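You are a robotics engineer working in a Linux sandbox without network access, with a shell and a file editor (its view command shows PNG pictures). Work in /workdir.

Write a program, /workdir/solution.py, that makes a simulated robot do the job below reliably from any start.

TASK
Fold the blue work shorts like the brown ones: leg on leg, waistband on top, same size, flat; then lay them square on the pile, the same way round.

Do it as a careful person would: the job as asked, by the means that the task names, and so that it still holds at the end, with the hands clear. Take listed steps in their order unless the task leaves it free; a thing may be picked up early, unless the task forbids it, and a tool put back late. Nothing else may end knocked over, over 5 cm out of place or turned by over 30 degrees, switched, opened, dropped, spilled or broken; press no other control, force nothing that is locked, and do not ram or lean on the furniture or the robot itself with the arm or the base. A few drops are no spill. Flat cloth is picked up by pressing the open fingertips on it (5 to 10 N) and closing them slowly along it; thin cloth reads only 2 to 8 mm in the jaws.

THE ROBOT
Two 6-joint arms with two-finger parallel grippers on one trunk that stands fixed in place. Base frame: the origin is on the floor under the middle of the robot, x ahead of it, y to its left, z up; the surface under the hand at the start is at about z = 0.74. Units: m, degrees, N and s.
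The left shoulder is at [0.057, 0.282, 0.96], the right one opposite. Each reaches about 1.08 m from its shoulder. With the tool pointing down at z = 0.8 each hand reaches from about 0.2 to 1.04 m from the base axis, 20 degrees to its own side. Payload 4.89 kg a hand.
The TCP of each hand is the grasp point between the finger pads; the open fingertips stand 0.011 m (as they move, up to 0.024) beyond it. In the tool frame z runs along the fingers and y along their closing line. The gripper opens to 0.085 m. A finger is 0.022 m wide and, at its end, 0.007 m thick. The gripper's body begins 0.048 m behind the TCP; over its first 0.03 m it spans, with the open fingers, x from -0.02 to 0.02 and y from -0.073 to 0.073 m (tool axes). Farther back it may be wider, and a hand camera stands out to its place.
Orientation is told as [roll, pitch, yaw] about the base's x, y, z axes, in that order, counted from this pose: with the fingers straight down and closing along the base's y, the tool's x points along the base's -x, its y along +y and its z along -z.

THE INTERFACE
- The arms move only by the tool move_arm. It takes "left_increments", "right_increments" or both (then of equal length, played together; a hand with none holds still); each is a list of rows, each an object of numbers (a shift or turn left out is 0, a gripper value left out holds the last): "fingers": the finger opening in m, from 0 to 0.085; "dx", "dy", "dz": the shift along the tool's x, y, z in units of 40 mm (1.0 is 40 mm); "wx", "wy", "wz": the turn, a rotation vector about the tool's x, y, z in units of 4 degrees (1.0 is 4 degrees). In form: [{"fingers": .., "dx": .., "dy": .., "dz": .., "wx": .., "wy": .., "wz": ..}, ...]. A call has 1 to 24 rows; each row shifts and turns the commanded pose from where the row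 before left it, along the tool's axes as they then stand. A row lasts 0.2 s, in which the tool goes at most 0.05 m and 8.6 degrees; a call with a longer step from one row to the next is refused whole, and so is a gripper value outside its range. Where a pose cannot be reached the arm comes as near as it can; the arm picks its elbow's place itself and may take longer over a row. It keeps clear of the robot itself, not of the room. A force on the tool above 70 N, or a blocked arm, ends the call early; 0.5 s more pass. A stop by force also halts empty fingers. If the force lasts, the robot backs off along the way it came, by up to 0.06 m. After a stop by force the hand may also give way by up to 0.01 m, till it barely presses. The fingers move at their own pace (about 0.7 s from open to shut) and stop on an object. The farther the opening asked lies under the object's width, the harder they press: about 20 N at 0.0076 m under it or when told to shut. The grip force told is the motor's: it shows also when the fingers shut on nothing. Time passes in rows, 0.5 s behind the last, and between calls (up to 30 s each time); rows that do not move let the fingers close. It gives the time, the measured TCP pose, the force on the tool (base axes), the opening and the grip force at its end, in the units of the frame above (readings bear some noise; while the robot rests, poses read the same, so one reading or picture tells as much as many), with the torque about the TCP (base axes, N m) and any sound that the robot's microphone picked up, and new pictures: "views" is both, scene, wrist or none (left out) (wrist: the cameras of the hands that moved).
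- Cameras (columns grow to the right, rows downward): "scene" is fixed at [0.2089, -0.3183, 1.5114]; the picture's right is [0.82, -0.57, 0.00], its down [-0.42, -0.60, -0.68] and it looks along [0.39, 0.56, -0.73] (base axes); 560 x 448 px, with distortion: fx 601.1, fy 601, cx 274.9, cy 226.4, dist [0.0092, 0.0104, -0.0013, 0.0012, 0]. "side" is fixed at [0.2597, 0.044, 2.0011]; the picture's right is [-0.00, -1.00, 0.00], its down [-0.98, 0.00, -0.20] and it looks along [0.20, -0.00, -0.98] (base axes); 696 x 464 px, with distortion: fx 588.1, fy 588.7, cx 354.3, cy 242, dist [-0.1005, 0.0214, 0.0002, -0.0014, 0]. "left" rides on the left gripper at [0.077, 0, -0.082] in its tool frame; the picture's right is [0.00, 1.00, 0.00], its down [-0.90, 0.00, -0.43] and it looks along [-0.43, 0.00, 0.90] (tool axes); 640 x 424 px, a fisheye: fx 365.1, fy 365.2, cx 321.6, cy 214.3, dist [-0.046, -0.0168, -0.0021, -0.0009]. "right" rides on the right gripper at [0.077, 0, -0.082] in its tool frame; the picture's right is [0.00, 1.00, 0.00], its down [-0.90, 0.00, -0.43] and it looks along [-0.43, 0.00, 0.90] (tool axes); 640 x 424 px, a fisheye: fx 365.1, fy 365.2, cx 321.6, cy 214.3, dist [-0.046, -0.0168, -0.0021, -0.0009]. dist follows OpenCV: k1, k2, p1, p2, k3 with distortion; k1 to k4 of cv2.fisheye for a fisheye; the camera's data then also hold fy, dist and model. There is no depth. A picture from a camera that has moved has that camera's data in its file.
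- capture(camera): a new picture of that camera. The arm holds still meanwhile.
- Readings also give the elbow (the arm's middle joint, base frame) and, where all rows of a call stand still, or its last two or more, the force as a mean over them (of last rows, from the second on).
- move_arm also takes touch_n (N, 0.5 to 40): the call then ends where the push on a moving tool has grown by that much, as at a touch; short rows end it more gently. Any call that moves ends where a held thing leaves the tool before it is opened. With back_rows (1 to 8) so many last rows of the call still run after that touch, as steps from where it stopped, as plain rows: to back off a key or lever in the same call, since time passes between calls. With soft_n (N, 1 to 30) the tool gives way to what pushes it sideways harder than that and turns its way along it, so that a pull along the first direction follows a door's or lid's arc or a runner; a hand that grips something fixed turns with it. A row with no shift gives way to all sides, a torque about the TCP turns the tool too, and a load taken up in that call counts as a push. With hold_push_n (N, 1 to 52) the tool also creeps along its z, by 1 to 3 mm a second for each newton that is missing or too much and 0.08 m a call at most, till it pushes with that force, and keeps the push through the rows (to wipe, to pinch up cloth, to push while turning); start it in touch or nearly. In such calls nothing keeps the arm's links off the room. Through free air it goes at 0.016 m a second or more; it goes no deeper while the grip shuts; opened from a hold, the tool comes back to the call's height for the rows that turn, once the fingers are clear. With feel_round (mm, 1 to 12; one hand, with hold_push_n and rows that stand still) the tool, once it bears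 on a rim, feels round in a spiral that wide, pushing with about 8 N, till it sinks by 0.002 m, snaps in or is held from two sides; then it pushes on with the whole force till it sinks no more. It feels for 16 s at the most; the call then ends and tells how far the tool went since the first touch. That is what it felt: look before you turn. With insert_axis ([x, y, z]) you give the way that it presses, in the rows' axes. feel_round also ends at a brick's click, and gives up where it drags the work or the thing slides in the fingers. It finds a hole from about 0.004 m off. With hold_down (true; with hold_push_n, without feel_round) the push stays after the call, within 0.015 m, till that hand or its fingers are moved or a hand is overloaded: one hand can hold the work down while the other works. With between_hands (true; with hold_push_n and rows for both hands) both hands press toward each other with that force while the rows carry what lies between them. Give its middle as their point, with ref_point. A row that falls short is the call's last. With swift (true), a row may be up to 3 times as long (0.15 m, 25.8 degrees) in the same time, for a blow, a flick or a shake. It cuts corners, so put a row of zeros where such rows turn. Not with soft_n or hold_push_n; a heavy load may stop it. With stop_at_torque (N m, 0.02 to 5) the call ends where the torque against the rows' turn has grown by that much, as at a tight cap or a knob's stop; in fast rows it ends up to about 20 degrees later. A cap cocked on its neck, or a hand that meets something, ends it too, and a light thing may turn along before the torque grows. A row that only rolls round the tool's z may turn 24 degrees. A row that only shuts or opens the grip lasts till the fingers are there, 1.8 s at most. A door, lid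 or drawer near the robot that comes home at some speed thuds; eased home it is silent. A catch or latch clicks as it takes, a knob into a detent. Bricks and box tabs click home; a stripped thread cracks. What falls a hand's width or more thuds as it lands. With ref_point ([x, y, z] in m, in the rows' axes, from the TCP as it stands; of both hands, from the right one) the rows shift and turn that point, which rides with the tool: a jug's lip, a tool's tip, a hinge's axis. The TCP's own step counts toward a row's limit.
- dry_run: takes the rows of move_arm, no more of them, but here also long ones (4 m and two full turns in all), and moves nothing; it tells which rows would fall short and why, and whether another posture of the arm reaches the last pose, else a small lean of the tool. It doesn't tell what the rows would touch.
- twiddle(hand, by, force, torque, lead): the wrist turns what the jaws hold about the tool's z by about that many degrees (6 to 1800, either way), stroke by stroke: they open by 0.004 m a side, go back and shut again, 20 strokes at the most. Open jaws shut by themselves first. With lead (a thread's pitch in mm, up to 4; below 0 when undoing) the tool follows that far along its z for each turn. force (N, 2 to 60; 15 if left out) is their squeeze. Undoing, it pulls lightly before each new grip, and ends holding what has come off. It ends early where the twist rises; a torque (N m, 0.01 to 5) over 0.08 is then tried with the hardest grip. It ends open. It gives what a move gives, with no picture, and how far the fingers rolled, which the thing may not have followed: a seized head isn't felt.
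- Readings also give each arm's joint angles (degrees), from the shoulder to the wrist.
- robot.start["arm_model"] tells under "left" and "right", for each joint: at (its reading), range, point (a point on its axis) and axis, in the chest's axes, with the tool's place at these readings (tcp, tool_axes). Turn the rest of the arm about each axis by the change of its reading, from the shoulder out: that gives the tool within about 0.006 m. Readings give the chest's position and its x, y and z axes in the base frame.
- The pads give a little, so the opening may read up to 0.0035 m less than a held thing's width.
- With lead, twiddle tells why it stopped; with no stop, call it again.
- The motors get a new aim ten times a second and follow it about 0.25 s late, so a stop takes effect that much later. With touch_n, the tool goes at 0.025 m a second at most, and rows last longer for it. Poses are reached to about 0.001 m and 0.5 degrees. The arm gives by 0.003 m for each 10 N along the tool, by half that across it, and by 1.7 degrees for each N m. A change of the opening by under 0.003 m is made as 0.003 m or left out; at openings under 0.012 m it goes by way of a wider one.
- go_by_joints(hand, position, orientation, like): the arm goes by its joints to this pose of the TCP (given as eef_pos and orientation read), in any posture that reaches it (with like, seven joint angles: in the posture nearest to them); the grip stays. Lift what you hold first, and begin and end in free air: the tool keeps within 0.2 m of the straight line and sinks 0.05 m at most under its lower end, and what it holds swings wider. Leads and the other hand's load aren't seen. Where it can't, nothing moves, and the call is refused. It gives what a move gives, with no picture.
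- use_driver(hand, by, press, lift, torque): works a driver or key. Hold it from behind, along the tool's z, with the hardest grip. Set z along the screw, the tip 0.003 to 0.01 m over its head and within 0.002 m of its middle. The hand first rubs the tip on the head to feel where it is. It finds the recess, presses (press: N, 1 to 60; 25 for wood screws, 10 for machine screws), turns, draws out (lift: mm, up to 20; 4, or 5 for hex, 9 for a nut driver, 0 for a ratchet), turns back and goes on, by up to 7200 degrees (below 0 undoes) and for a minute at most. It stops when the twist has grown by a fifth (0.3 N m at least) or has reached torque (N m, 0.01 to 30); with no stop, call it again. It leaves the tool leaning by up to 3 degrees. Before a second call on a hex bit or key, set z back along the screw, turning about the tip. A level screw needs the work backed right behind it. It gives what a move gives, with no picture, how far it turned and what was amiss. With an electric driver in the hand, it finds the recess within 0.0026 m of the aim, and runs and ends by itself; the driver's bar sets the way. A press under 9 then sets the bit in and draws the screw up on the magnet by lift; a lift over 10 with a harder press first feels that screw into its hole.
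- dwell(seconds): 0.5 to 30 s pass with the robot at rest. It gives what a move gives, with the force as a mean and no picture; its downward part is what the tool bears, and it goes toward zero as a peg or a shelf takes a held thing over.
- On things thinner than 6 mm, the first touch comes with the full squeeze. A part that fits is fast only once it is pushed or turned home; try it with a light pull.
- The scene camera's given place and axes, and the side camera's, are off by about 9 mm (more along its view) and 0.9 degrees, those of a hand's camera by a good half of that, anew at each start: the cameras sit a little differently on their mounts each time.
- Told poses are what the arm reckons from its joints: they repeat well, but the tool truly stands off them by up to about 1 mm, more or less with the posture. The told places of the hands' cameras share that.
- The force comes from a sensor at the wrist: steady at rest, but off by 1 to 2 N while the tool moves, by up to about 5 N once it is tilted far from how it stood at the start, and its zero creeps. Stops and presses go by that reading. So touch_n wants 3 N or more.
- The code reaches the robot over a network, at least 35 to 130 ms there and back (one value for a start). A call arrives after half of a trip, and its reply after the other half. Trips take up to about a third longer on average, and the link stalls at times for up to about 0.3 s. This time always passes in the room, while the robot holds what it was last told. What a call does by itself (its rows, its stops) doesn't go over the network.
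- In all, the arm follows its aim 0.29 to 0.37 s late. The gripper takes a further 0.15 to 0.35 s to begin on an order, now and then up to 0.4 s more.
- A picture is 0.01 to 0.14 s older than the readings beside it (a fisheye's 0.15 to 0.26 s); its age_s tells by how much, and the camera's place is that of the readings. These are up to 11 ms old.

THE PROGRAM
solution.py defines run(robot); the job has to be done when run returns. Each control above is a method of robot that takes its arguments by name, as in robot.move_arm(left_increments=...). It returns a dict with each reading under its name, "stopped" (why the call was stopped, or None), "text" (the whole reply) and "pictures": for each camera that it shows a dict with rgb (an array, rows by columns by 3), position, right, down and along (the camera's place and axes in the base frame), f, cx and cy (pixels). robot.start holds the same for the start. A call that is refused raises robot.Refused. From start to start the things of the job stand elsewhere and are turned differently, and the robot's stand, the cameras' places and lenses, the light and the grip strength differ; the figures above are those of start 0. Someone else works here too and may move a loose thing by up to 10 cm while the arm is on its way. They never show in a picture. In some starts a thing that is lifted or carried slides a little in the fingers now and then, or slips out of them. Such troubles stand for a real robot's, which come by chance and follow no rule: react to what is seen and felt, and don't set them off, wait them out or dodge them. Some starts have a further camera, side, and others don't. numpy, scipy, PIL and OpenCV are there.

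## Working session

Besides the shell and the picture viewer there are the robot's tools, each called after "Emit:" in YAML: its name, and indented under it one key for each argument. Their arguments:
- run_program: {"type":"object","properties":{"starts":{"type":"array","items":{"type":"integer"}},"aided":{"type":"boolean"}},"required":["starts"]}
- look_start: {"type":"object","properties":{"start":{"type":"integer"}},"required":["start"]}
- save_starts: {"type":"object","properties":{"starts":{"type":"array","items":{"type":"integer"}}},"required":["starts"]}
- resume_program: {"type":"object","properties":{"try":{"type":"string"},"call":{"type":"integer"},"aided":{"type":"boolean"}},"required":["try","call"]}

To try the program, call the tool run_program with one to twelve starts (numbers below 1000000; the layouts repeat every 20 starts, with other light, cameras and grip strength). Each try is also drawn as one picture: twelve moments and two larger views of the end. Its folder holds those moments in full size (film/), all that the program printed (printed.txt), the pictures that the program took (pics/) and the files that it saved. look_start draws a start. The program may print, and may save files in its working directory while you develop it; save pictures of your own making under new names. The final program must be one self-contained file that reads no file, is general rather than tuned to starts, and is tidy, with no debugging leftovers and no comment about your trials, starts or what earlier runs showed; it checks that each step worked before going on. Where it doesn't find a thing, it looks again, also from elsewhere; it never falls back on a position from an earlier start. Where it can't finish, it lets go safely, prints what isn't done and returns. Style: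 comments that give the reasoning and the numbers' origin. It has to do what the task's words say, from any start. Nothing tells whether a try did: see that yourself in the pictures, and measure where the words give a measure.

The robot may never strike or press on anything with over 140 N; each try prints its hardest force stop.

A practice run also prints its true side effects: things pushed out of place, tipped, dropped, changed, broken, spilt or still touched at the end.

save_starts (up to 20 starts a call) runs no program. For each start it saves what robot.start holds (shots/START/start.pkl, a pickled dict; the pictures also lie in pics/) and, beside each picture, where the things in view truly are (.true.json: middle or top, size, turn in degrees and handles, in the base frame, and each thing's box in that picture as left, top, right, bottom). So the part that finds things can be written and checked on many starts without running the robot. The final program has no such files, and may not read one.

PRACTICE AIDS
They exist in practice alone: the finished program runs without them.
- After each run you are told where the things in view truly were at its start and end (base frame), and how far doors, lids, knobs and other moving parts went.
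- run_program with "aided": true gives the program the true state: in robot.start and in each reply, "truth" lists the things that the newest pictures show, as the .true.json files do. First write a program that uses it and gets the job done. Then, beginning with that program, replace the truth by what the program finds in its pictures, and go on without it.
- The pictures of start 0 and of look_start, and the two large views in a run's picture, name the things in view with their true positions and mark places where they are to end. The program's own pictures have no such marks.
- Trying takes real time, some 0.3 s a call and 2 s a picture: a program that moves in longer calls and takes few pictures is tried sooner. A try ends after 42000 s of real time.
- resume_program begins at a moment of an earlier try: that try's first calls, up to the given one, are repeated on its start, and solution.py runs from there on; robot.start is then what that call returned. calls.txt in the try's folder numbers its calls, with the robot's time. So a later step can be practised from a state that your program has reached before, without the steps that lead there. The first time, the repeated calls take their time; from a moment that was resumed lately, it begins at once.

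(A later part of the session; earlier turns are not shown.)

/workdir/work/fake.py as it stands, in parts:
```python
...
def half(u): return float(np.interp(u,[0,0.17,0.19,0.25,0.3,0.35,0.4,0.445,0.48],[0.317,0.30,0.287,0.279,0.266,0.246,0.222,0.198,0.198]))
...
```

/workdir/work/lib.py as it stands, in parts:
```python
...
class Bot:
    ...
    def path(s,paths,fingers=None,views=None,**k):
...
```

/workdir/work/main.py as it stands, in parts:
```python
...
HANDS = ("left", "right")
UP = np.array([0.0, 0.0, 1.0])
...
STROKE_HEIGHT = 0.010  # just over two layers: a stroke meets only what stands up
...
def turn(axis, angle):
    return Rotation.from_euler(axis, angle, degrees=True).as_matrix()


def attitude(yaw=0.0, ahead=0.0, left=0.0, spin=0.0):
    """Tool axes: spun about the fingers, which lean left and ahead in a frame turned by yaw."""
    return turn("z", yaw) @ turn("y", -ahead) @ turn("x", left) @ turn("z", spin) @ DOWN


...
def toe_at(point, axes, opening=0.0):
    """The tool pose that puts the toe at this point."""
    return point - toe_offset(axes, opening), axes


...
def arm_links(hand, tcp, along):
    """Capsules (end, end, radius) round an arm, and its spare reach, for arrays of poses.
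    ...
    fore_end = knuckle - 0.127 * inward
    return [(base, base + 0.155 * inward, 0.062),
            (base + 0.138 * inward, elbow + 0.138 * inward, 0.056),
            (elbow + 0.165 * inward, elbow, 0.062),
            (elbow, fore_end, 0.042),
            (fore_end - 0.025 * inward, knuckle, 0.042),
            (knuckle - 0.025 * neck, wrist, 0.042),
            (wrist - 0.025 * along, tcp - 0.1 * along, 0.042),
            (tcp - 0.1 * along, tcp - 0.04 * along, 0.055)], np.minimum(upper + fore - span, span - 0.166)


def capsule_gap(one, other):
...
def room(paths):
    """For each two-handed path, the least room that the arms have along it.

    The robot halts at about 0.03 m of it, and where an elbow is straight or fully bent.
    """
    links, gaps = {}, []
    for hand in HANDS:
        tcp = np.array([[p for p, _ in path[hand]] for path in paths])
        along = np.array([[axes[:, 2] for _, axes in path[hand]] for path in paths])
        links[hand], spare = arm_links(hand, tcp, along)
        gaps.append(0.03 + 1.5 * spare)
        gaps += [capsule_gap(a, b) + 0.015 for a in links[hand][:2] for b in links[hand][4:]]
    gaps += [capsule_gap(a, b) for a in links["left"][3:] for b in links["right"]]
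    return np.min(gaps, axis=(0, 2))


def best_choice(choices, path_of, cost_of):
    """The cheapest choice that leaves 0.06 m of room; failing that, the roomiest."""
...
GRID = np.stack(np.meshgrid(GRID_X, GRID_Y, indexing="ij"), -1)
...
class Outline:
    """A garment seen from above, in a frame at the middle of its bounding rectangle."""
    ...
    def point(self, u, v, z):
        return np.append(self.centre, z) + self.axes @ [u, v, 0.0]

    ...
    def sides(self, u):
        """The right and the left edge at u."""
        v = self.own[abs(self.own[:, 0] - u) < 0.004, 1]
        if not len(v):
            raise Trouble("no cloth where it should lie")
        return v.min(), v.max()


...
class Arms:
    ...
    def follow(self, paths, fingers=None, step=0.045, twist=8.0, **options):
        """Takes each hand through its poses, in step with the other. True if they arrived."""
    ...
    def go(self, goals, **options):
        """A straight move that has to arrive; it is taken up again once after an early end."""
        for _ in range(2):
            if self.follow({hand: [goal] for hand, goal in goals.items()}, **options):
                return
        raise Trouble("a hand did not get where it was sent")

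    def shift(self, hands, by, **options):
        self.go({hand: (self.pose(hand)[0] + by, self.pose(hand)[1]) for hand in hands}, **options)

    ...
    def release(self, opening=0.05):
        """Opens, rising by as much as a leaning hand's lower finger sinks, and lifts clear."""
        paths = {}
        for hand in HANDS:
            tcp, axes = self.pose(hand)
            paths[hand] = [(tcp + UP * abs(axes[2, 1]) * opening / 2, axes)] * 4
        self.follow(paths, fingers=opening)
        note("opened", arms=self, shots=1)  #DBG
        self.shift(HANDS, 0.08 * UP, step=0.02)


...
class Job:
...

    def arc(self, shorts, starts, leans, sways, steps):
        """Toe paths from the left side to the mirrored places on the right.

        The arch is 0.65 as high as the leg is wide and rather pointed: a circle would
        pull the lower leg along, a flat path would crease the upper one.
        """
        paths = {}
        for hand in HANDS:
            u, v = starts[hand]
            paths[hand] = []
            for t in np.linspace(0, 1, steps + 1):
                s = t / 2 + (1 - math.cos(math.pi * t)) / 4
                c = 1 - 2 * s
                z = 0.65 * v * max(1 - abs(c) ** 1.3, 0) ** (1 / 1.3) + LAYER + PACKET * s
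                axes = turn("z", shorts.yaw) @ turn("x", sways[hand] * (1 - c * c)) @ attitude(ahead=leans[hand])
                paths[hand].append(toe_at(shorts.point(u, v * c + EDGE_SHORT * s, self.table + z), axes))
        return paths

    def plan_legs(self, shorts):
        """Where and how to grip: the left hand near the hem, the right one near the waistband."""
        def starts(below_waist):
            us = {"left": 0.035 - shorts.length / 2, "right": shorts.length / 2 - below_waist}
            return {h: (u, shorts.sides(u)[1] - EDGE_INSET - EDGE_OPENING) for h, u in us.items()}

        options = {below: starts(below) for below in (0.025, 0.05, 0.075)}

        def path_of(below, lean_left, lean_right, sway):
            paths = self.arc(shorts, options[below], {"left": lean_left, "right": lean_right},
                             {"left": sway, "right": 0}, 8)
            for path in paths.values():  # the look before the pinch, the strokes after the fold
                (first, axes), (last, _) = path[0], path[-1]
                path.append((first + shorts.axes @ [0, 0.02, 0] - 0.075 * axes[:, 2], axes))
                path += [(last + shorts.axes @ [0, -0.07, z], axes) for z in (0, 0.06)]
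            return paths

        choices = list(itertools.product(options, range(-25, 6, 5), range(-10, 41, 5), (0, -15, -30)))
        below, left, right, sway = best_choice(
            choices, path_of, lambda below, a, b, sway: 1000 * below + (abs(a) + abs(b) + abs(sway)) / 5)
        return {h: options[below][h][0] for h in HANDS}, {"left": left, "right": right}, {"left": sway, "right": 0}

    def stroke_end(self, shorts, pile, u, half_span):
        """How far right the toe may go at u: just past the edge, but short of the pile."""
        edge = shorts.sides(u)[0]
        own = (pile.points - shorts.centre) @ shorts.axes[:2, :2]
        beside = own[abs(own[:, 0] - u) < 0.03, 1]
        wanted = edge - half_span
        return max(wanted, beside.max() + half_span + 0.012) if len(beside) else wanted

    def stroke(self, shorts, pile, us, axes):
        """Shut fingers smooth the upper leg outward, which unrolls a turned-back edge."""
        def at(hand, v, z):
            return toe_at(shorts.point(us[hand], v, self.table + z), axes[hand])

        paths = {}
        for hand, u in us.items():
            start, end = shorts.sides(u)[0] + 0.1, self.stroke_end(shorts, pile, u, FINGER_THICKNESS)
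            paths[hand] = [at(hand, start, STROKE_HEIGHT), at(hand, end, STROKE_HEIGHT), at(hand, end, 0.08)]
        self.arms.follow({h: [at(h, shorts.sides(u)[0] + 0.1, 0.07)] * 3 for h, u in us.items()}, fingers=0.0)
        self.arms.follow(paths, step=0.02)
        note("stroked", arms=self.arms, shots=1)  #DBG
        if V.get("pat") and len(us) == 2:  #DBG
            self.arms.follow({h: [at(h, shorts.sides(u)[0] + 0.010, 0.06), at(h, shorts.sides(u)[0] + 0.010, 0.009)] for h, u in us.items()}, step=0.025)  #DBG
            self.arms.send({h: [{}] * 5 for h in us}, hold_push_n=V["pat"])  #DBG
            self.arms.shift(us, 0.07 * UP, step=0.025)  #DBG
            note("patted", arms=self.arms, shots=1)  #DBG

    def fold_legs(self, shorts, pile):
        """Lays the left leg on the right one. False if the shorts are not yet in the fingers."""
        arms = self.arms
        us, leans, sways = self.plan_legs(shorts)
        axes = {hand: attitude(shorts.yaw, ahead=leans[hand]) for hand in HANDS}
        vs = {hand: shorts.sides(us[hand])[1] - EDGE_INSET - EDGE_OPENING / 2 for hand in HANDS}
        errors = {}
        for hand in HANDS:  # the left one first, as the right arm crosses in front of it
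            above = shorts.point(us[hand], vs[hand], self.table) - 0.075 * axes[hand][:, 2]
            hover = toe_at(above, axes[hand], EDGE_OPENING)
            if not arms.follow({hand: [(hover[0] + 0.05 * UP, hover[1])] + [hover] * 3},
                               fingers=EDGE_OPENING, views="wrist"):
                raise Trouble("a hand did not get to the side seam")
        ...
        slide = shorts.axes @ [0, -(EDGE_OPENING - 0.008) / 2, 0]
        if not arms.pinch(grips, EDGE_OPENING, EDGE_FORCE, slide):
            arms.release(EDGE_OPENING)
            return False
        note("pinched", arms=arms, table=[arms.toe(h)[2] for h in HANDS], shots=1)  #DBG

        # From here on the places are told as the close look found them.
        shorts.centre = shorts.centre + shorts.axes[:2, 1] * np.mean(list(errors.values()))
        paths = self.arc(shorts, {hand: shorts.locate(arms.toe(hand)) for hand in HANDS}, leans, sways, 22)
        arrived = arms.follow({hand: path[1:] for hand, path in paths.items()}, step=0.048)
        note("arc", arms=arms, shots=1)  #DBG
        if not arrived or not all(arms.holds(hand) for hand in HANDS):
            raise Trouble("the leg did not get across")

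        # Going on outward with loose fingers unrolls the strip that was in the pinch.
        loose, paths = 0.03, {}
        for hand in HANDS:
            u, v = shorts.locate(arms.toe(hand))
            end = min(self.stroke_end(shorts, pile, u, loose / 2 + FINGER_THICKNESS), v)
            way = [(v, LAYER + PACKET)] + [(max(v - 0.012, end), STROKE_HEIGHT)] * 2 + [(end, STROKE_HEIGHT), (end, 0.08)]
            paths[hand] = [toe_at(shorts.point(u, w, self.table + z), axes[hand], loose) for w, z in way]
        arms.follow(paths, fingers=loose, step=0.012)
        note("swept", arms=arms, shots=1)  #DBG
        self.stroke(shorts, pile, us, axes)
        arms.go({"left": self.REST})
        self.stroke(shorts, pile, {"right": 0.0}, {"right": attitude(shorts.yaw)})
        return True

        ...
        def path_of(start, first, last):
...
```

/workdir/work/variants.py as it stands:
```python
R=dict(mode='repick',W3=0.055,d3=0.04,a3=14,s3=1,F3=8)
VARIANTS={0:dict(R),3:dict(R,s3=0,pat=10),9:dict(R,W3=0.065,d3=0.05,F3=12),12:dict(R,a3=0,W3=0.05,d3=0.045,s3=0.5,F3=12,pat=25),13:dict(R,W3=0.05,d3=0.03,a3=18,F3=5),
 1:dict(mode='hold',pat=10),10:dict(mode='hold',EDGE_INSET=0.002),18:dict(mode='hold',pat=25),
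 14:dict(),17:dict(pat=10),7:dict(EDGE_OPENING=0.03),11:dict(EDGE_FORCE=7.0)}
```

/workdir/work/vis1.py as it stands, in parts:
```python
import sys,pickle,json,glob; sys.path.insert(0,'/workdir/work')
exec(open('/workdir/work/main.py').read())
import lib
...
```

```bash
cd /workdir && python3 - <<'EOF'
p='work/main.py'; s=open(p).read()
def rep(a,b,n=1):
    global s
    assert s.count(a)>=1,a
    s=s.replace(a,b)
rep('np.minimum(upper + fore - span, span - 0.166)','np.minimum(3 * (upper + fore - span), span - 0.166)')
rep('gaps.append(0.03 + 1.5 * spare)','gaps.append(0.03 + spare)')
rep('''                path.append((first + shorts.axes @ [0, 0.02, 0] - 0.075 * axes[:, 2], axes))
                path += [(last + shorts.axes @ [0, -0.07, z], axes) for z in (0, 0.06)]''','''                path += [(first + shorts.axes @ [0, 0.02, 0] - back * axes[:, 2], axes) for back in (0, 0.075)]
                path += [(last + shorts.axes @ [0, -0.075, z], axes) for z in (0, 0.04)]''')
open(p,'w').write(s)
EOF
cat work/main.py work/dbg.py work/variants.py > solution.py
cat > work/scan8.py <<'EOF'
import sys; sys.path.insert(0,'/workdir'); sys.path.insert(0,'/workdir/work')
import solution as M, numpy as np, itertools, fake, cv2
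M.LOG='/dev/null'
def shorts(x0,yc):
    P=[(x0+u,yc-fake.half(u)) for u in fake.US]+[(x0+u,yc+fake.half(u)) for u in fake.US[::-1]]
    m=np.zeros(M.GRID.shape[:2],np.uint8); cv2.fillPoly(m,[np.round((np.array(P)-[0.05,-1])/0.002)[:,::-1].astype(np.int32)],1)
    return M.Outline(m>0,0.0)
def parts(path):
    out=[]
    for i in range(len(path['left'])):
        L={};g={}
        for h in M.HANDS:
            L[h],sp=M.arm_links(h,path[h][i][0],path[h][i][1][:,2]); g[h[0]+'reach']=0.03+sp
            for a in range(2):
                for b in range(4,8): g[f'{h[0]}self{a}{b}']=M.capsule_gap(L[h][a],L[h][b])+.015
        for a in range(3,8):
            for b in range(8): g[f'x{a}{b}']=M.capsule_gap(L['left'][a],L['right'][b])
        k=min(g,key=g.get); out.append(f'{k}:{g[k]*1000:.0f}')
    return ' '.join(out)
orig=M.best_choice
def bc(ch,path_of,cost):
    c=orig(ch,path_of,cost); print('  ',c,parts(path_of(*c))); return c
M.best_choice=bc
if __name__=='__main__':
  for x0,yc in [(.25,.03),(.3,.03),(.35,.03),(.25,.08),(.3,.08),(.35,.08),(.25,.13),(.3,.13),(.35,.13)]:
    J=M.Job.__new__(M.Job); J.table=.74; print(x0,yc); J.plan_legs(shorts(x0,yc))
EOF
python3 work/scan8.py
```

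```text
0.25 0.03
   (0.025, -25, 0, 0) lreach:105 lreach:143 x65:163 x65:146 x52:117 x52:87 x52:81 x63:79 x45:76 lreach:99 rreach:87 x45:57 x45:57
0.3 0.03
   (0.075, -10, 5, 0) lreach:79 lreach:118 lself15:166 x65:155 x62:111 x62:77 x62:75 x63:84 x63:86 lreach:72 rreach:90 x51:67 x63:56
0.35 0.03
   (0.075, 5, 15, -15) lreach:73 lreach:98 lreach:136 x75:150 x75:131 x62:111 x62:75 x61:72 x61:82 lreach:66 lreach:87 x51:67 x63:54
0.25 0.08
   (0.025, -20, 10, 0) lreach:65 lreach:102 lreach:153 x65:154 x62:136 x62:96 x62:85 x63:86 x45:81 lreach:61 rreach:84 x45:61 x63:60
0.3 0.08
   (0.05, -10, 15, 0) lreach:64 lreach:99 lself15:149 x65:152 x62:131 x62:87 x62:72 x63:84 x63:80 rreach:53 rreach:76 x63:64 x63:53
0.35 0.08
   (0.075, 5, 25, 0) lreach:57 lreach:87 x75:125 x75:103 x75:84 x75:74 x62:65 x61:77 x63:76 lreach:53 lreach:76 x63:58 x63:47
0.25 0.13
   (0.025, -20, 20, 0) lreach:57 lreach:88 lself07:135 x65:134 x65:118 x65:101 x65:91 x63:80 x63:72 rreach:45 rreach:79 x45:56 x63:48
0.3 0.13
   (0.05, -10, 30, 0) lreach:56 lreach:86 x75:129 x75:106 x75:86 x75:73 x75:70 x63:72 x63:59 rreach:45 lreach:102 x63:42 x63:34
0.35 0.13Traceback (most recent call last):
  File "/workdir/work/scan8.py", line 26, in <module>
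    J=M.Job.__new__(M.Job); J.table=.74; print(x0,yc); J.plan_legs(shorts(x0,yc))
                                                       ~~~~~~~~~~~^^^^^^^^^^^^^^^
  File "/workdir/solution.py", line 501, in plan_legs
    below, left, right, sway = best_choice(
                               ~~~~~~~~~~~^
        choices, path_of, lambda below, a, b, sway: 1000 * below + (abs(a) + abs(b) + abs(sway)) / 5)
        ^^^^^^^^^^^^^^^^^^^^^^^^^^^^^^^^^^^^^^^^^^^^^^^^^^^^^^^^^^^^^^^^^^^^^^^^^^^^^^^^^^^^^^^^^^^^^
  File "/workdir/work/scan8.py", line 22, in bc
    c=orig(ch,path_of,cost); print('  ',c,parts(path_of(*c))); return c
  File "/workdir/solution.py", line 143, in best_choice
    raise Trouble("the arms cannot reach there together")
solution.Trouble: the arms cannot reach there together
```

```bash
cd /workdir && python3 - <<'EOF'
p='work/main.py'; s=open(p).read()
def rep(a,b,n=1):
    global s
    assert s.count(a)>=1,a
    s=s.replace(a,b)
rep('''    def arc(self, shorts, starts, leans, sways, steps):
        """Toe paths from the left side to the mirrored places on the right.
''','''    def arc(self, shorts, starts, leans, steps):
        """Toe paths from the left side to the mirrored places on the right.

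        leans gives each hand's lean ahead at the start and at the end.
''')
rep('''                axes = turn("z", shorts.yaw) @ turn("x", sways[hand] * (1 - c * c)) @ attitude(ahead=leans[hand])
''','''                axes = attitude(shorts.yaw, ahead=np.interp(s, (0, 1), leans[hand]))
''')
a=s.index('        def path_of(below, lean_left'); b=s.index('    def stroke_end')
s=s[:a]+'''        def path_of(below, left, right):
            paths = self.arc(shorts, options[below], {"left": left, "right": right}, 6)
            for path in paths.values():  # with the look and the pinch before, and the strokes after
                (first, down), (last, up) = path[0], path[-1]
                path += [(first + shorts.axes @ [0, 0.02, 0] - back * down[:, 2], down) for back in (0, 0.075)]
                path += [(last + shorts.axes @ [0, -0.075, z], up) for z in (0, 0.05)]
            return paths

        def cost_of(below, *leans):
            return 1000 * below + sum(abs(a) + abs(b) + 2 * abs(a - b) for a, b in leans) / 10

        lefts = [(a, a + change) for a in (-25, -15, -5, 5) for change in (0, 15, 25)]
        rights = [(a, a + change) for a in (0, 10, 20, 30, 40) for change in (-20, 0, 20)]
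        below, left, right = best_choice(list(itertools.product(options, lefts, rights)), path_of, cost_of)
        return {hand: options[below][hand][0] for hand in HANDS}, {"left": left, "right": right}

'''+s[b:]
rep('us, leans, sways = self.plan_legs(shorts)','us, leans = self.plan_legs(shorts)')
rep('axes = {hand: attitude(shorts.yaw, ahead=leans[hand]) for hand in HANDS}','axes = {hand: attitude(shorts.yaw, ahead=leans[hand][0]) for hand in HANDS}')
rep('leans, sways, 22)','leans, 22)\n        axes = {hand: paths[hand][-1][1] for hand in HANDS}')
rep('(end, STROKE_HEIGHT), (end, 0.08)]','(end, STROKE_HEIGHT), (end, 0.07)]')
rep('at(hand, end, 0.08)]','at(hand, end, 0.07)]')
open(p,'w').write(s)
EOF
cat work/main.py work/dbg.py work/variants.py > solution.py; time python3 work/scan8.py
```

```text
0.25 0.03
   (0.05, (-25, -25), (10, -10)) lreach:105 x65:140 x65:124 x65:111 x52:97 x63:88 x45:89 lreach:99 x65:128 x45:71 x51:62
0.3 0.03
   (0.05, (-15, -15), (20, 0)) lreach:105 x65:150 x65:137 x62:118 x62:68 x62:79 x63:83 lreach:98 x65:137 x51:66 x63:52
0.35 0.03
   (0.075, (-15, 0), (30, 10)) x66:114 x65:110 x75:96 x75:92 x62:72 x62:71 x63:83 x66:114 x66:69 x51:67 x63:50
0.25 0.08
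   (0.025, (-25, -25), (20, 0)) lreach:90 lreach:139 x65:128 x65:118 x52:95 x52:91 x45:90 lreach:86 x66:116 x45:69 x63:65
0.3 0.08
   (0.05, (-15, -15), (20, 0)) lreach:90 lreach:137 x65:142 x52:135 x62:75 x62:73 x63:92 lreach:86 rreach:132 x51:78 x63:62
0.35 0.08
   (0.075, (-15, 0), (30, 10)) x66:114 x65:115 x75:102 x75:97 x62:81 x62:66 x61:86 rreach:87 x66:69 x63:78 x63:62
0.25 0.13
   (0.025, (-25, -10), (30, 10)) lreach:82 lreach:116 x65:130 x65:127 x62:91 x62:68 x61:80 lreach:81 x66:72 x61:72 x61:61
0.3 0.13
   (0.05, (-15, 0), (40, 20)) lreach:83 lreach:115 x75:101 x75:91 x62:87 x62:66 x61:82 lreach:82 x66:64 x61:73 x61:65
0.35 0.13Traceback (most recent call last):
  File "/workdir/work/scan8.py", line 26, in <module>
    J=M.Job.__new__(M.Job); J.table=.74; print(x0,yc); J.plan_legs(shorts(x0,yc))
                                                       ~~~~~~~~~~~^^^^^^^^^^^^^^^
  File "/workdir/solution.py", line 506, in plan_legs
    below, left, right = best_choice(list(itertools.product(options, lefts, rights)), path_of, cost_of)
                         ~~~~~~~~~~~^^^^^^^^^^^^^^^^^^^^^^^^^^^^^^^^^^^^^^^^^^^^^^^^^^^^^^^^^^^^^^^^^^^
  File "/workdir/work/scan8.py", line 22, in bc
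    c=orig(ch,path_of,cost); print('  ',c,parts(path_of(*c))); return c
  File "/workdir/solution.py", line 143, in best_choice
    raise Trouble("the arms cannot reach there together")
solution.Trouble: the arms cannot reach there together

real	0m7.823s
user	0m7.844s
sys	0m0.103s
```

```bash
cd /workdir && python3 - <<'EOF'
p='work/main.py'; s=open(p).read()
def rep(a,b,n=1):
    global s
    assert s.count(a)>=1,a
    s=s.replace(a,b)
rep('for below in (0.025, 0.05, 0.075)','for below in (0.025, 0.05, 0.075, 0.1)')
rep('return 1000 * below + sum','return 4000 * below + sum')
open(p,'w').write(s)
EOF
cat work/main.py work/dbg.py work/variants.py > solution.py; time python3 work/scan8.py; cat work/chk.py; for d in runs/006_start*; do python3 work/chk.py $d 2>&1 | head -3; done | head -60
```

```text
0.25 0.03
   (0.025, (-25, -25), (0, 0)) lreach:105 lself15:157 x65:151 x52:117 x52:82 x63:81 x45:76 lreach:99 rreach:87 x45:57 x63:56
0.3 0.03
   (0.025, (-25, -25), (10, -10)) rreach:121 x65:156 x65:142 x52:108 x52:57 x52:49 x51:70 rreach:79 rreach:88 x51:63 x51:45
0.35 0.03
   (0.025, (-25, 0), (20, 20)) rreach:102 x65:139 x65:132 x52:108 x62:42 x62:40 x61:67 rreach:61 rreach:106 x51:52 x51:38
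0.25 0.08
   (0.025, (-25, -25), (20, 0)) lreach:90 lreach:139 x65:128 x65:118 x52:95 x52:91 x45:90 lreach:86 x66:116 x45:69 x63:65
0.3 0.08
   (0.025, (-15, -15), (30, 10)) lreach:90 lreach:137 x75:139 x75:128 x62:77 x62:70 x63:81 lreach:86 x66:120 x63:67 x63:52
0.35 0.08
   (0.025, (-5, -5), (40, 20)) lreach:90 lreach:134 x75:123 x75:111 x62:54 x62:41 x63:71 rreach:83 lreach:122 x63:57 x63:41
0.25 0.13
   (0.025, (-25, -10), (30, 10)) lreach:82 lreach:116 x65:130 x65:127 x62:91 x62:68 x61:80 lreach:81 x66:72 x61:72 x61:61
0.3 0.13
   (0.05, (-15, 0), (40, 20)) lreach:83 lreach:115 x75:101 x75:91 x62:87 x62:66 x61:82 lreach:82 x66:64 x61:73 x61:65
0.35 0.13
   (0.1, (-5, -5), (40, 20)) rreach:77 x75:83 x75:64 x75:49 x75:48 x65:59 x65:68 rreach:28 x66:49 x63:55 x63:47
import sys; sys.path.insert(0,'/workdir/work')
from kin2 import *
import glob
tags=sys.argv[1].split(',')
for d in sys.argv[2:]:
    L=[json.loads(l) for l in open(glob.glob(d+'/**/log.jsonl',recursive=True)[0])]
    for l in L:
        if l['tag'] in tags:
            A={h:arm(h,np.array(l[h]['p']),R_of(l[h]['o'])[:,2]) for h in H}
            c=clear(A['left'][0],A['right'][0],True)
            C=A['right'][0]; own={(a,b):round(float(segd(*C[a][:2],*C[b][:2])-C[a][2]-C[b][2]),3) for a in('w2','w3','grip') for b in('up','fore','sh')}
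            C=A['left'][0]; own2={(a,b):round(float(segd(*C[a][:2],*C[b][:2])-C[a][2]-C[b][2]),3) for a in('w2','w3','grip') for b in('up','fore','sh')}
            print(d[-8:],l['tag'],'elbow %.0f %.0f'%(A['left'][1],A['right'][1]),'clear %.3f'%c[0],c[1],'ownR',min(own.items(),key=lambda x:x[1]),'ownL',min(own2.items(),key=lambda x:x[1]))
real	0m10.596s
user	0m10.599s
sys	0m0.144s
```

```bash
cd /workdir && python3 - <<'EOF'
p='work/main.py'; s=open(p).read()
def rep(a,b,n=1):
    global s
    assert s.count(a)>=1,a
    s=s.replace(a,b)
rep('return 4000 * below + sum','return 3000 * below + abs(sway) / 5 + sum')
rep('def cost_of(below, *leans)','def cost_of(below, sway, *leans)')
rep('def path_of(below, left, right)','def path_of(below, sway, left, right)')
rep('{"left": left, "right": right}, 6)','{"left": left, "right": right}, sway, 6)')
rep('below, left, right = best_choice(list(itertools.product(options, lefts, rights)), path_of, cost_of)','below, sway, left, right = best_choice(\n            list(itertools.product(options, (0, -25), lefts, rights)), path_of, cost_of)')
rep('for hand in HANDS}, {"left": left, "right": right}\n','for hand in HANDS}, {"left": left, "right": right}, sway\n')
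rep('def arc(self, shorts, starts, leans, steps)','def arc(self, shorts, starts, leans, sway, steps)')
rep('''lean ahead at the start and at the end.
''','''lean ahead at the start and at the end; on the way the left
        hand sways sideways, so that its wrist passes under the right elbow.
''')
rep('ahead=np.interp(s, (0, 1), leans[hand]))','np.interp(s, (0, 1), leans[hand]),\n                                sway * (1 - c * c) if hand == "left" else 0)')
rep('us, leans = self.plan_legs','us, leans, sway = self.plan_legs')
rep('leans, 22)','leans, sway, 22)')
rep('for z in (0, 0.05)]','for z in (0, 0.025)]')
rep('(end, STROKE_HEIGHT), (end, 0.07)]','(end, STROKE_HEIGHT), (end, 0.045)]')
rep('at(hand, end, 0.07)]','at(hand, end, 0.045),\n                           at(hand, start, 0.08)]')
rep('''        self.arms.follow({h: [at(h, shorts.sides(u)[0] + 0.1, 0.07)] * 3 for h, u in us.items()}, fingers=0.0)''','''        self.arms.follow({h: [at(h, shorts.sides(u)[0] + 0.1, 0.06)] * 3 for h, u in us.items()}, fingers=0.0)''')
rep('self.arms.shift(us, 0.07 * UP, step=0.025)  #DBG','self.arms.shift(us, 0.04 * UP, step=0.025); self.arms.shift(us, np.array([0, 0.08, 0.03]))  #DBG')
rep('+ 0.010, 0.06), at','+ 0.010, 0.045), at')
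open(p,'w').write(s)
EOF
cat work/main.py work/dbg.py work/variants.py > solution.py; time python3 work/scan8.py;  timeout 500 python3 work/fake.py 0 1 14 3 9 12 13 10 18 17 7 11 4 5 16
```

```text
0.25 0.03
   (0.025, 0, (-25, -25), (0, 0)) lreach:105 lself15:157 x65:151 x52:117 x52:82 x63:81 x45:76 lreach:99 rreach:87 x45:57 x45:57
0.3 0.03
   (0.025, -25, (-25, -25), (10, -10)) rreach:121 rreach:157 lself15:197 x72:174 x52:133 x52:84 x51:70 rreach:79 rreach:88 x51:63 x51:54
0.35 0.03
   (0.05, -25, (5, 5), (20, 20)) lreach:73 lreach:101 lself15:144 x75:137 x75:118 x62:65 x61:71 lreach:66 lreach:87 x51:59 x51:52
0.25 0.08
   (0.025, 0, (-25, -25), (10, -10)) lreach:90 lreach:139 x65:150 x52:132 x62:82 x52:77 x51:92 rreach:77 rreach:84 x51:74 x51:66
0.3 0.08
   (0.025, 0, (-15, -15), (30, 10)) lreach:90 lreach:137 x75:139 x75:128 x62:77 x62:70 x63:81 lreach:86 x66:120 x63:67 x63:60
0.35 0.08
   (0.025, -25, (-15, 0), (40, 20)) rreach:128 x75:145 x75:138 x75:126 x75:120 x62:58 x61:63 rreach:83 x66:87 x51:63 x51:56
0.25 0.13
   (0.025, 0, (-25, -10), (30, 10)) lreach:82 lreach:116 x65:130 x65:127 x62:91 x62:68 x61:80 lreach:81 x66:72 x61:72 x61:66
0.3 0.13
   (0.025, -25, (-15, 0), (40, 20)) lreach:83 lreach:107 lreach:135 x75:134 x75:126 x62:77 x61:66 rreach:65 x66:87 x61:60 x61:55
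0.35 0.13
   (0.1, 0, (-5, -5), (40, 20)) rreach:77 x75:83 x75:64 x75:49 x75:48 x65:59 x65:68 rreach:28 x66:49 x63:55 x63:51
0 calls 72 sim 119 cpu 5 room [(0.051, 66), (0.054, 68), (0.061, 18), (0.065, 64)] pile [ 0.454 -0.467  7.   ] end (array([ 0.456, -0.469]), 6.8)
1 calls 64 sim 105 cpu 4 room [(0.042, 18), (0.044, 23), (0.048, 25), (0.05, 20)] pile [ 0.463 -0.52  21.   ] end (array([ 0.453, -0.517]), 21.0)
14 calls 51 sim 91 cpu 5 room [(0.057, 15), (0.06, 18), (0.065, 9), (0.066, 47)] pile [ 0.454 -0.526 21.   ] end (array([ 0.453, -0.523]), 21.0)
3 calls 77 sim 125 cpu 6 room [(0.047, 18), (0.049, 23), (0.054, 17), (0.054, 20)] pile [ 0.489 -0.42  -6.   ] end (array([ 0.499, -0.422]), -5.8)
9 calls 72 sim 119 cpu 5 room [(0.056, 18), (0.056, 66), (0.057, 15), (0.058, 20)] pile [ 0.475 -0.475  7.   ] end (array([ 0.492, -0.476]), 6.7)
12 calls 77 sim 124 cpu 6 room [(0.061, 15), (0.063, 18), (0.065, 13), (0.066, 22)] pile [ 0.543 -0.44  20.   ] end (array([ 0.555, -0.438]), 19.7)
13 calls 72 sim 119 cpu 6 room [(0.042, 18), (0.048, 20), (0.052, 17), (0.054, 15)] pile [ 0.509 -0.503 -7.   ] end (array([ 0.506, -0.504]), -7.3)
10 calls 59 sim 99 cpu 5 room [(0.038, 18), (0.038, 20), (0.045, 17), (0.052, 13)] pile [ 0.569 -0.447 -6.   ] end (array([ 0.57 , -0.443]), -5.7)
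18 calls 64 sim 105 cpu 5 room [(0.054, 58), (0.066, 18), (0.067, 13), (0.067, 22)] pile [ 0.425 -0.378 -6.   ] end (array([ 0.422, -0.374]), -5.7)
17 calls 56 sim 96 cpu 5 room [(0.042, 18), (0.044, 23), (0.049, 25), (0.05, 20)] pile [  0.557  -0.496 -26.   ] end (array([ 0.559, -0.492]), -26.3)
7 calls 51 sim 90 cpu 5 room [(0.038, 47), (0.052, 45), (0.057, 15), (0.06, 9)] pile [ 0.432 -0.518 11.   ] end (array([ 0.429, -0.515]), 10.7)
11 calls 51 sim 91 cpu 5 room [(0.056, 45), (0.06, 20), (0.061, 15), (0.064, 18)] pile [ 0.45 -0.38  0.  ] end (array([ 0.453, -0.375]), -0.0)
4 calls 51 sim 92 cpu 5 room [(0.023, 47), (0.029, 45), (0.056, 43), (0.059, 15)] pile [ 0.394 -0.526 -6.   ] end (array([ 0.394, -0.523]), -6.0)
5 calls 51 sim 91 cpu 3 room [(0.047, 45), (0.048, 47), (0.056, 9), (0.058, 15)] pile [ 0.434 -0.5   -5.   ] end (array([ 0.438, -0.496]), -4.8)
16 calls 51 sim 91 cpu 5 room [(0.039, 20), (0.04, 18), (0.046, 17), (0.052, 13)] pile [ 0.502 -0.443  6.   ] end (array([ 0.497, -0.439]), 5.7)
real	0m18.731s
user	0m18.589s
sys	0m0.197s
```

```bash
cd /workdir && cat > work/fparts.py <<'EOF'
import sys,json; sys.path.insert(0,'/workdir/work')
from scan8 import *
n=0
for l in map(json.loads,open(sys.argv[1])):
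    if l['tag']=='call':
        n+=1
        if n>=int(sys.argv[2]): print(n,l['rows'],*[f"{np.round(l[h]['p'],3)} {np.round(l[h]['o']).astype(int)}" for h in M.HANDS],parts({h:[(np.array(l[h]['p']),M.turn('xyz',l[h]['o'])@M.DOWN)] for h in M.HANDS}),l['stop'] or '')
    elif l['tag']=='plan': print(l['choice'],l['room'])
EOF
python3 work/fparts.py /tmp/fake/log4.jsonl 38;python3 work/fparts.py /tmp/fake/log7.jsonl 40
```

```text
[0.025, 0, [-25, -25], [0, 0]] 0.05596021658314535
[0.1503918565354072, 30, -30] 0.06112787660824209
[0.025, 0, [-25, -25], [0, 0]] 0.05478804244106037
[0.1502774169749176, 20, -25] 0.06687478641442351
```

```bash
cd /workdir && python3 work/fparts.py /tmp/fake/log4.jsonl 28;python3 work/fparts.py /tmp/fake/log7.jsonl 30
```

```text
[0.025, 0, [-25, -25], [0, 0]] 0.05596021658314535
[0.1503918565354072, 30, -30] 0.06112787660824209
28 14 [ 0.542 -0.432  1.091] [  32  -17 -106] [ 0.522 -0.625  1.091] [ 32  17 -86] lreach:77 
29 18 [ 0.304 -0.407  0.815] [-32 -17 -86] [ 0.284 -0.6    0.815] [ -32   17 -106] x70:61 
30 4 [ 0.304 -0.407  0.827] [-32 -17 -86] [ 0.284 -0.6    0.827] [ -32   17 -106] x70:56 
31 4 [ 0.304 -0.407  0.907] [-32 -17 -86] [ 0.284 -0.6    0.907] [ -32   17 -106] x70:29 
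32 18 [0.45 0.33 1.05] [0 0 0] [ 0.284 -0.6    0.907] [ -32   17 -106] rself07:192 
33 8 [0.45 0.33 1.05] [0 0 0] [ 0.394 -0.662  1.124] [  0  12 -90] lself15:244 
34 6 [0.45 0.33 1.05] [0 0 0] [ 0.394 -0.502  1.124] [  0  12 -90] lself15:244 
[0.025, 0, [-25, -25], [0, 0]] 0.05478804244106037
[0.1502774169749176, 20, -25] 0.06687478641442351
30 4 [ 0.307 -0.43   0.826] [-26 -18 -71] [ 0.344 -0.623  0.826] [-26  18 -88] x70:64 
31 4 [ 0.307 -0.43   0.906] [-26 -18 -71] [ 0.344 -0.623  0.906] [-26  18 -88] x70:52 
32 18 [0.45 0.33 1.05] [0 0 0] [ 0.344 -0.623  0.906] [-26  18 -88] rself15:240 
33 8 [0.45 0.33 1.05] [0 0 0] [ 0.43  -0.655  1.124] [  0  12 -90] lself15:244 
34 6 [0.45 0.33 1.05] [0 0 0] [ 0.43  -0.495  1.124] [  0  12 -90] lself15:244 
```

```bash
cd /workdir && python3 - <<'EOF'
p='work/main.py'; s=open(p).read()
def rep(a,b,n=1):
    global s
    assert s.count(a)>=1,a
    s=s.replace(a,b)
rep('''at(hand, end, 0.045),
                           at(hand, start, 0.08)]''','at(hand, end, 0.045)]')
rep('shorts.sides(u)[0] + 0.1, 0.06)] * 3','shorts.sides(u)[0] + 0.1, 0.045)] * 3')
rep('; self.arms.shift(us, np.array([0, 0.08, 0.03]))','')
rep('''        arms.go({"left": self.REST})
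        self.stroke(shorts, pile, {"right": 0.0}''','''        # The left wrist ducks out under the right elbow.
        ducked = attitude(shorts.yaw, leans["left"][1], -25)
        arms.follow({"left": [toe_at(shorts.point(us["left"], v, self.table + 0.06), ducked) for v in (-0.22, 0.05)]})
        arms.go({"left": self.REST})
        arms.shift(["right"], 0.03 * UP)
        self.stroke(shorts, pile, {"right": 0.0}''')
rep('''        self.shift(HANDS, 0.08 * UP, step=0.02)
''','''        self.go({hand: (tcp - 0.09 * axes[:, 2], axes) for hand, ((tcp, axes), *_) in paths.items()}, step=0.02)
''')
open(p,'w').write(s)
EOF
cat work/main.py work/dbg.py work/variants.py > solution.py; timeout 500 python3 work/fake.py 0 1 14 3 9 12 13 10 18 17 7 11 4 5 16;  python3 work/fparts.py /tmp/fake/log10.jsonl 0
```

```text
0 calls 74 sim 119 cpu 6 room [(0.061, 18), (0.065, 66), (0.065, 68), (0.067, 64)] pile [ 0.454 -0.467  7.   ] end (array([ 0.456, -0.469]), 6.8)
1 calls 65 sim 103 cpu 5 room [(0.053, 15), (0.054, 18), (0.054, 22), (0.056, 17)] pile [ 0.463 -0.52  21.   ] end (array([ 0.453, -0.517]), 21.0)
14 calls 53 sim 91 cpu 5 room [(0.057, 15), (0.06, 18), (0.065, 9), (0.067, 17)] pile [ 0.454 -0.526 21.   ] end (array([ 0.453, -0.523]), 21.0)
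3 calls 78 sim 123 cpu 6 room [(0.053, 24), (0.055, 15), (0.055, 18), (0.056, 22)] pile [ 0.489 -0.42  -6.   ] end (array([ 0.499, -0.422]), -5.8)
9 calls 74 sim 119 cpu 6 room [(0.051, 68), (0.056, 18), (0.057, 15), (0.062, 13)] pile [ 0.475 -0.475  7.   ] end (array([ 0.491, -0.475]), 6.7)
12 calls 78 sim 123 cpu 5 room [(0.061, 15), (0.063, 18), (0.065, 13), (0.066, 22)] pile [ 0.543 -0.44  20.   ] end (array([ 0.555, -0.438]), 19.7)
13 calls 74 sim 119 cpu 4 room [(0.053, 68), (0.054, 15), (0.055, 18), (0.058, 17)] pile [ 0.509 -0.503 -7.   ] end (array([ 0.506, -0.504]), -7.3)
10 calls 61 sim 99 cpu 4 room [(0.05, 17), (0.052, 13), (0.056, 15), (0.056, 18)] pile [ 0.569 -0.447 -6.   ] end (array([ 0.57 , -0.443]), -5.8)
18 calls 65 sim 104 cpu 4 room [(0.047, 24), (0.067, 13), (0.067, 22), (0.068, 18)] pile [ 0.425 -0.378 -6.   ] end (array([ 0.422, -0.374]), -5.7)
17 calls 57 sim 95 cpu 5 room [(0.054, 15), (0.055, 18), (0.056, 22), (0.057, 20)] pile [  0.557  -0.496 -26.   ] end (array([ 0.559, -0.492]), -26.3)
7 calls 53 sim 90 cpu 4 room [(0.057, 15), (0.06, 9), (0.06, 18), (0.063, 49)] pile [ 0.432 -0.518 11.   ] end (array([ 0.429, -0.515]), 10.7)
11 calls 53 sim 91 cpu 5 room [(0.045, 20), (0.061, 15), (0.064, 18), (0.068, 47)] pile [ 0.45 -0.38  0.  ] end (array([ 0.453, -0.375]), -0.0)
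4 calls 53 sim 92 cpu 5 room [(0.056, 45), (0.056, 47), (0.059, 15), (0.061, 43)] pile [ 0.394 -0.526 -6.   ] end (array([ 0.394, -0.523]), -6.0)
5 calls 53 sim 90 cpu 5 room [(0.056, 9), (0.058, 15), (0.061, 18), (0.065, 45)] pile [ 0.434 -0.5   -5.   ] end (array([ 0.438, -0.496]), -4.8)
16 calls 53 sim 90 cpu 5 room [(0.051, 47), (0.052, 13), (0.052, 17), (0.055, 15)] pile [ 0.502 -0.443  6.   ] end (array([ 0.497, -0.439]), 5.7)
1 7 [0.547 0.321 1.077] [0 0 0] [ 0.48 -0.38  1.1 ] [0 0 0] rself15:267 
2 9 [0.701 0.08  1.133] [0 4 0] [ 0.48 -0.38  1.1 ] [0 0 0] lreach:211 
3 10 [0.381 0.08  1.133] [0 4 0] [ 0.48 -0.38  1.1 ] [0 0 0] rself15:267 
4 7 [0.45 0.33 1.05] [0 0 0] [ 0.48 -0.38  1.1 ] [0 0 0] lself15:244 
5 14 [0.45 0.33 1.05] [0 0 0] [ 0.48  -0.388  1.124] [  0  12 -90] lself15:244 
6 8 [0.45 0.33 1.05] [0 0 0] [ 0.48  -0.648  1.124] [  0  12 -90] lself15:244 
[0.025, -25, [-15, 0], [40, 20]] 0.055319044683452105
7 8 [0.399 0.375 0.837] [ 0 15  0] [ 0.48  -0.648  1.124] [  0  12 -90] lself15:170 
8 13 [0.399 0.375 0.837] [ 0 15  0] [ 0.641 -0.112  0.975] [ 11 -19 -40] lself15:170 
9 13 [0.399 0.375 0.837] [ 0 15  0] [0.752 0.259 0.822] [  0 -40   0] x66:88 
10 3 [0.379 0.374 0.772] [ 0 15  0] [0.8   0.259 0.771] [  0 -40   0] rreach:71 
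11 11 [0.379 0.359 0.773] [ 0 15  0] [0.799 0.244 0.772] [  0 -40   0] rreach:106 
12 22 [ 0.384 -0.186  0.784] [0 0 0] [ 0.808 -0.071  0.786] [  0 -20   0] x61:63 
13 12 [ 0.384 -0.254  0.808] [0 0 0] [ 0.809 -0.138  0.811] [  0 -20   0] x51:56 
14 5 [ 0.384 -0.132  0.809] [0 0 0] [ 0.808 -0.016  0.811] [  0 -20   0] x62:50 
15 10 [ 0.384 -0.239  0.809] [0 0 0] [ 0.808 -0.123  0.811] [  0 -20   0] x51:59 
16 11 [0.384 0.142 0.822] [-25   0   0] [ 0.808 -0.123  0.811] [  0 -20   0] lreach:119 
17 7 [0.45 0.33 1.05] [0 0 0] [ 0.808 -0.123  0.811] [  0 -20   0] lself15:244 
18 1 [0.45 0.33 1.05] [0 0 0] [ 0.808 -0.123  0.841] [  0 -20   0] lself15:244 
19 7 [0.45 0.33 1.05] [0 0 0] [ 0.59  -0.1    0.809] [0 0 0] lself15:244 
20 10 [0.45 0.33 1.05] [0 0 0] [ 0.59  -0.207  0.809] [0 0 0] lself15:244 
21 14 [0.45 0.33 1.05] [0 0 0] [ 0.571 -0.423  1.124] [  0  12 -90] lself15:244 
22 6 [0.45 0.33 1.05] [0 0 0] [ 0.571 -0.583  1.124] [  0  12 -90] lself15:244 
23 11 [0.45 0.33 1.05] [0 0 0] [ 0.59  -0.213  1.124] [  0  12 -90] lself15:244 
24 6 [0.45 0.33 1.05] [0 0 0] [ 0.59  -0.053  1.124] [  0  12 -90] lself15:244 
25 8 [0.45 0.33 1.05] [0 0 0] [ 0.546 -0.17   0.831] [  0  20 -90] rself15:232 
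26 12 [0.546 0.024 0.831] [  0 -20 -90] [ 0.546 -0.17   0.831] [  0  20 -90] x77:112 
27 2 [0.546 0.024 0.774] [  0 -20 -90] [ 0.546 -0.17   0.774] [  0  20 -90] x77:112 
28 15 [0.546 0.026 0.779] [  0 -20 -90] [ 0.546 -0.172  0.779] [  0  20 -90] x77:115 
[0.1507463855931424, 20, 15] 0.11347829133844284
29 10 [0.646 0.026 1.061] [ 11 -20 -94] [ 0.646 -0.172  1.061] [ 11  20 -86] x77:115 
30 4 [0.722 0.085 1.061] [ 21 -19 -97] [ 0.722 -0.111  1.061] [ 21  19 -83] x77:113 
31 18 [0.457 0.085 0.785] [ 16 -19 -95] [ 0.457 -0.111  0.785] [ 16  19 -85] x77:113 
[0.1507463855931424, 40, 15] 0.0745854265075033
32 11 [0.557 0.085 1.089] [ 11 -20 -94] [ 0.557 -0.111  1.089] [ 11  20 -86] x77:113 
33 16 [ 0.715 -0.351  1.089] [  42  -15 -109] [ 0.695 -0.547  1.089] [ 42  15 -83] lreach:75 
34 18 [ 0.46  -0.326  0.817] [  16  -19 -101] [ 0.44  -0.521  0.817] [ 16  19 -90] x77:113 
35 4 [ 0.46  -0.326  0.824] [  16  -19 -101] [ 0.44  -0.521  0.824] [ 16  19 -90] x77:113 
36 5 [ 0.441 -0.293  0.906] [  16  -19 -101] [ 0.415 -0.549  0.906] [ 16  19 -90] x70:128 
37 15 [0.45 0.33 1.05] [0 0 0] [ 0.415 -0.549  0.906] [ 16  19 -90] rself15:152 
38 9 [0.45 0.33 1.05] [0 0 0] [ 0.571 -0.584  1.124] [  0  12 -90] lself15:244 
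39 6 [0.45 0.33 1.05] [0 0 0] [ 0.571 -0.424  1.124] [  0  12 -90] lself15:244 
```

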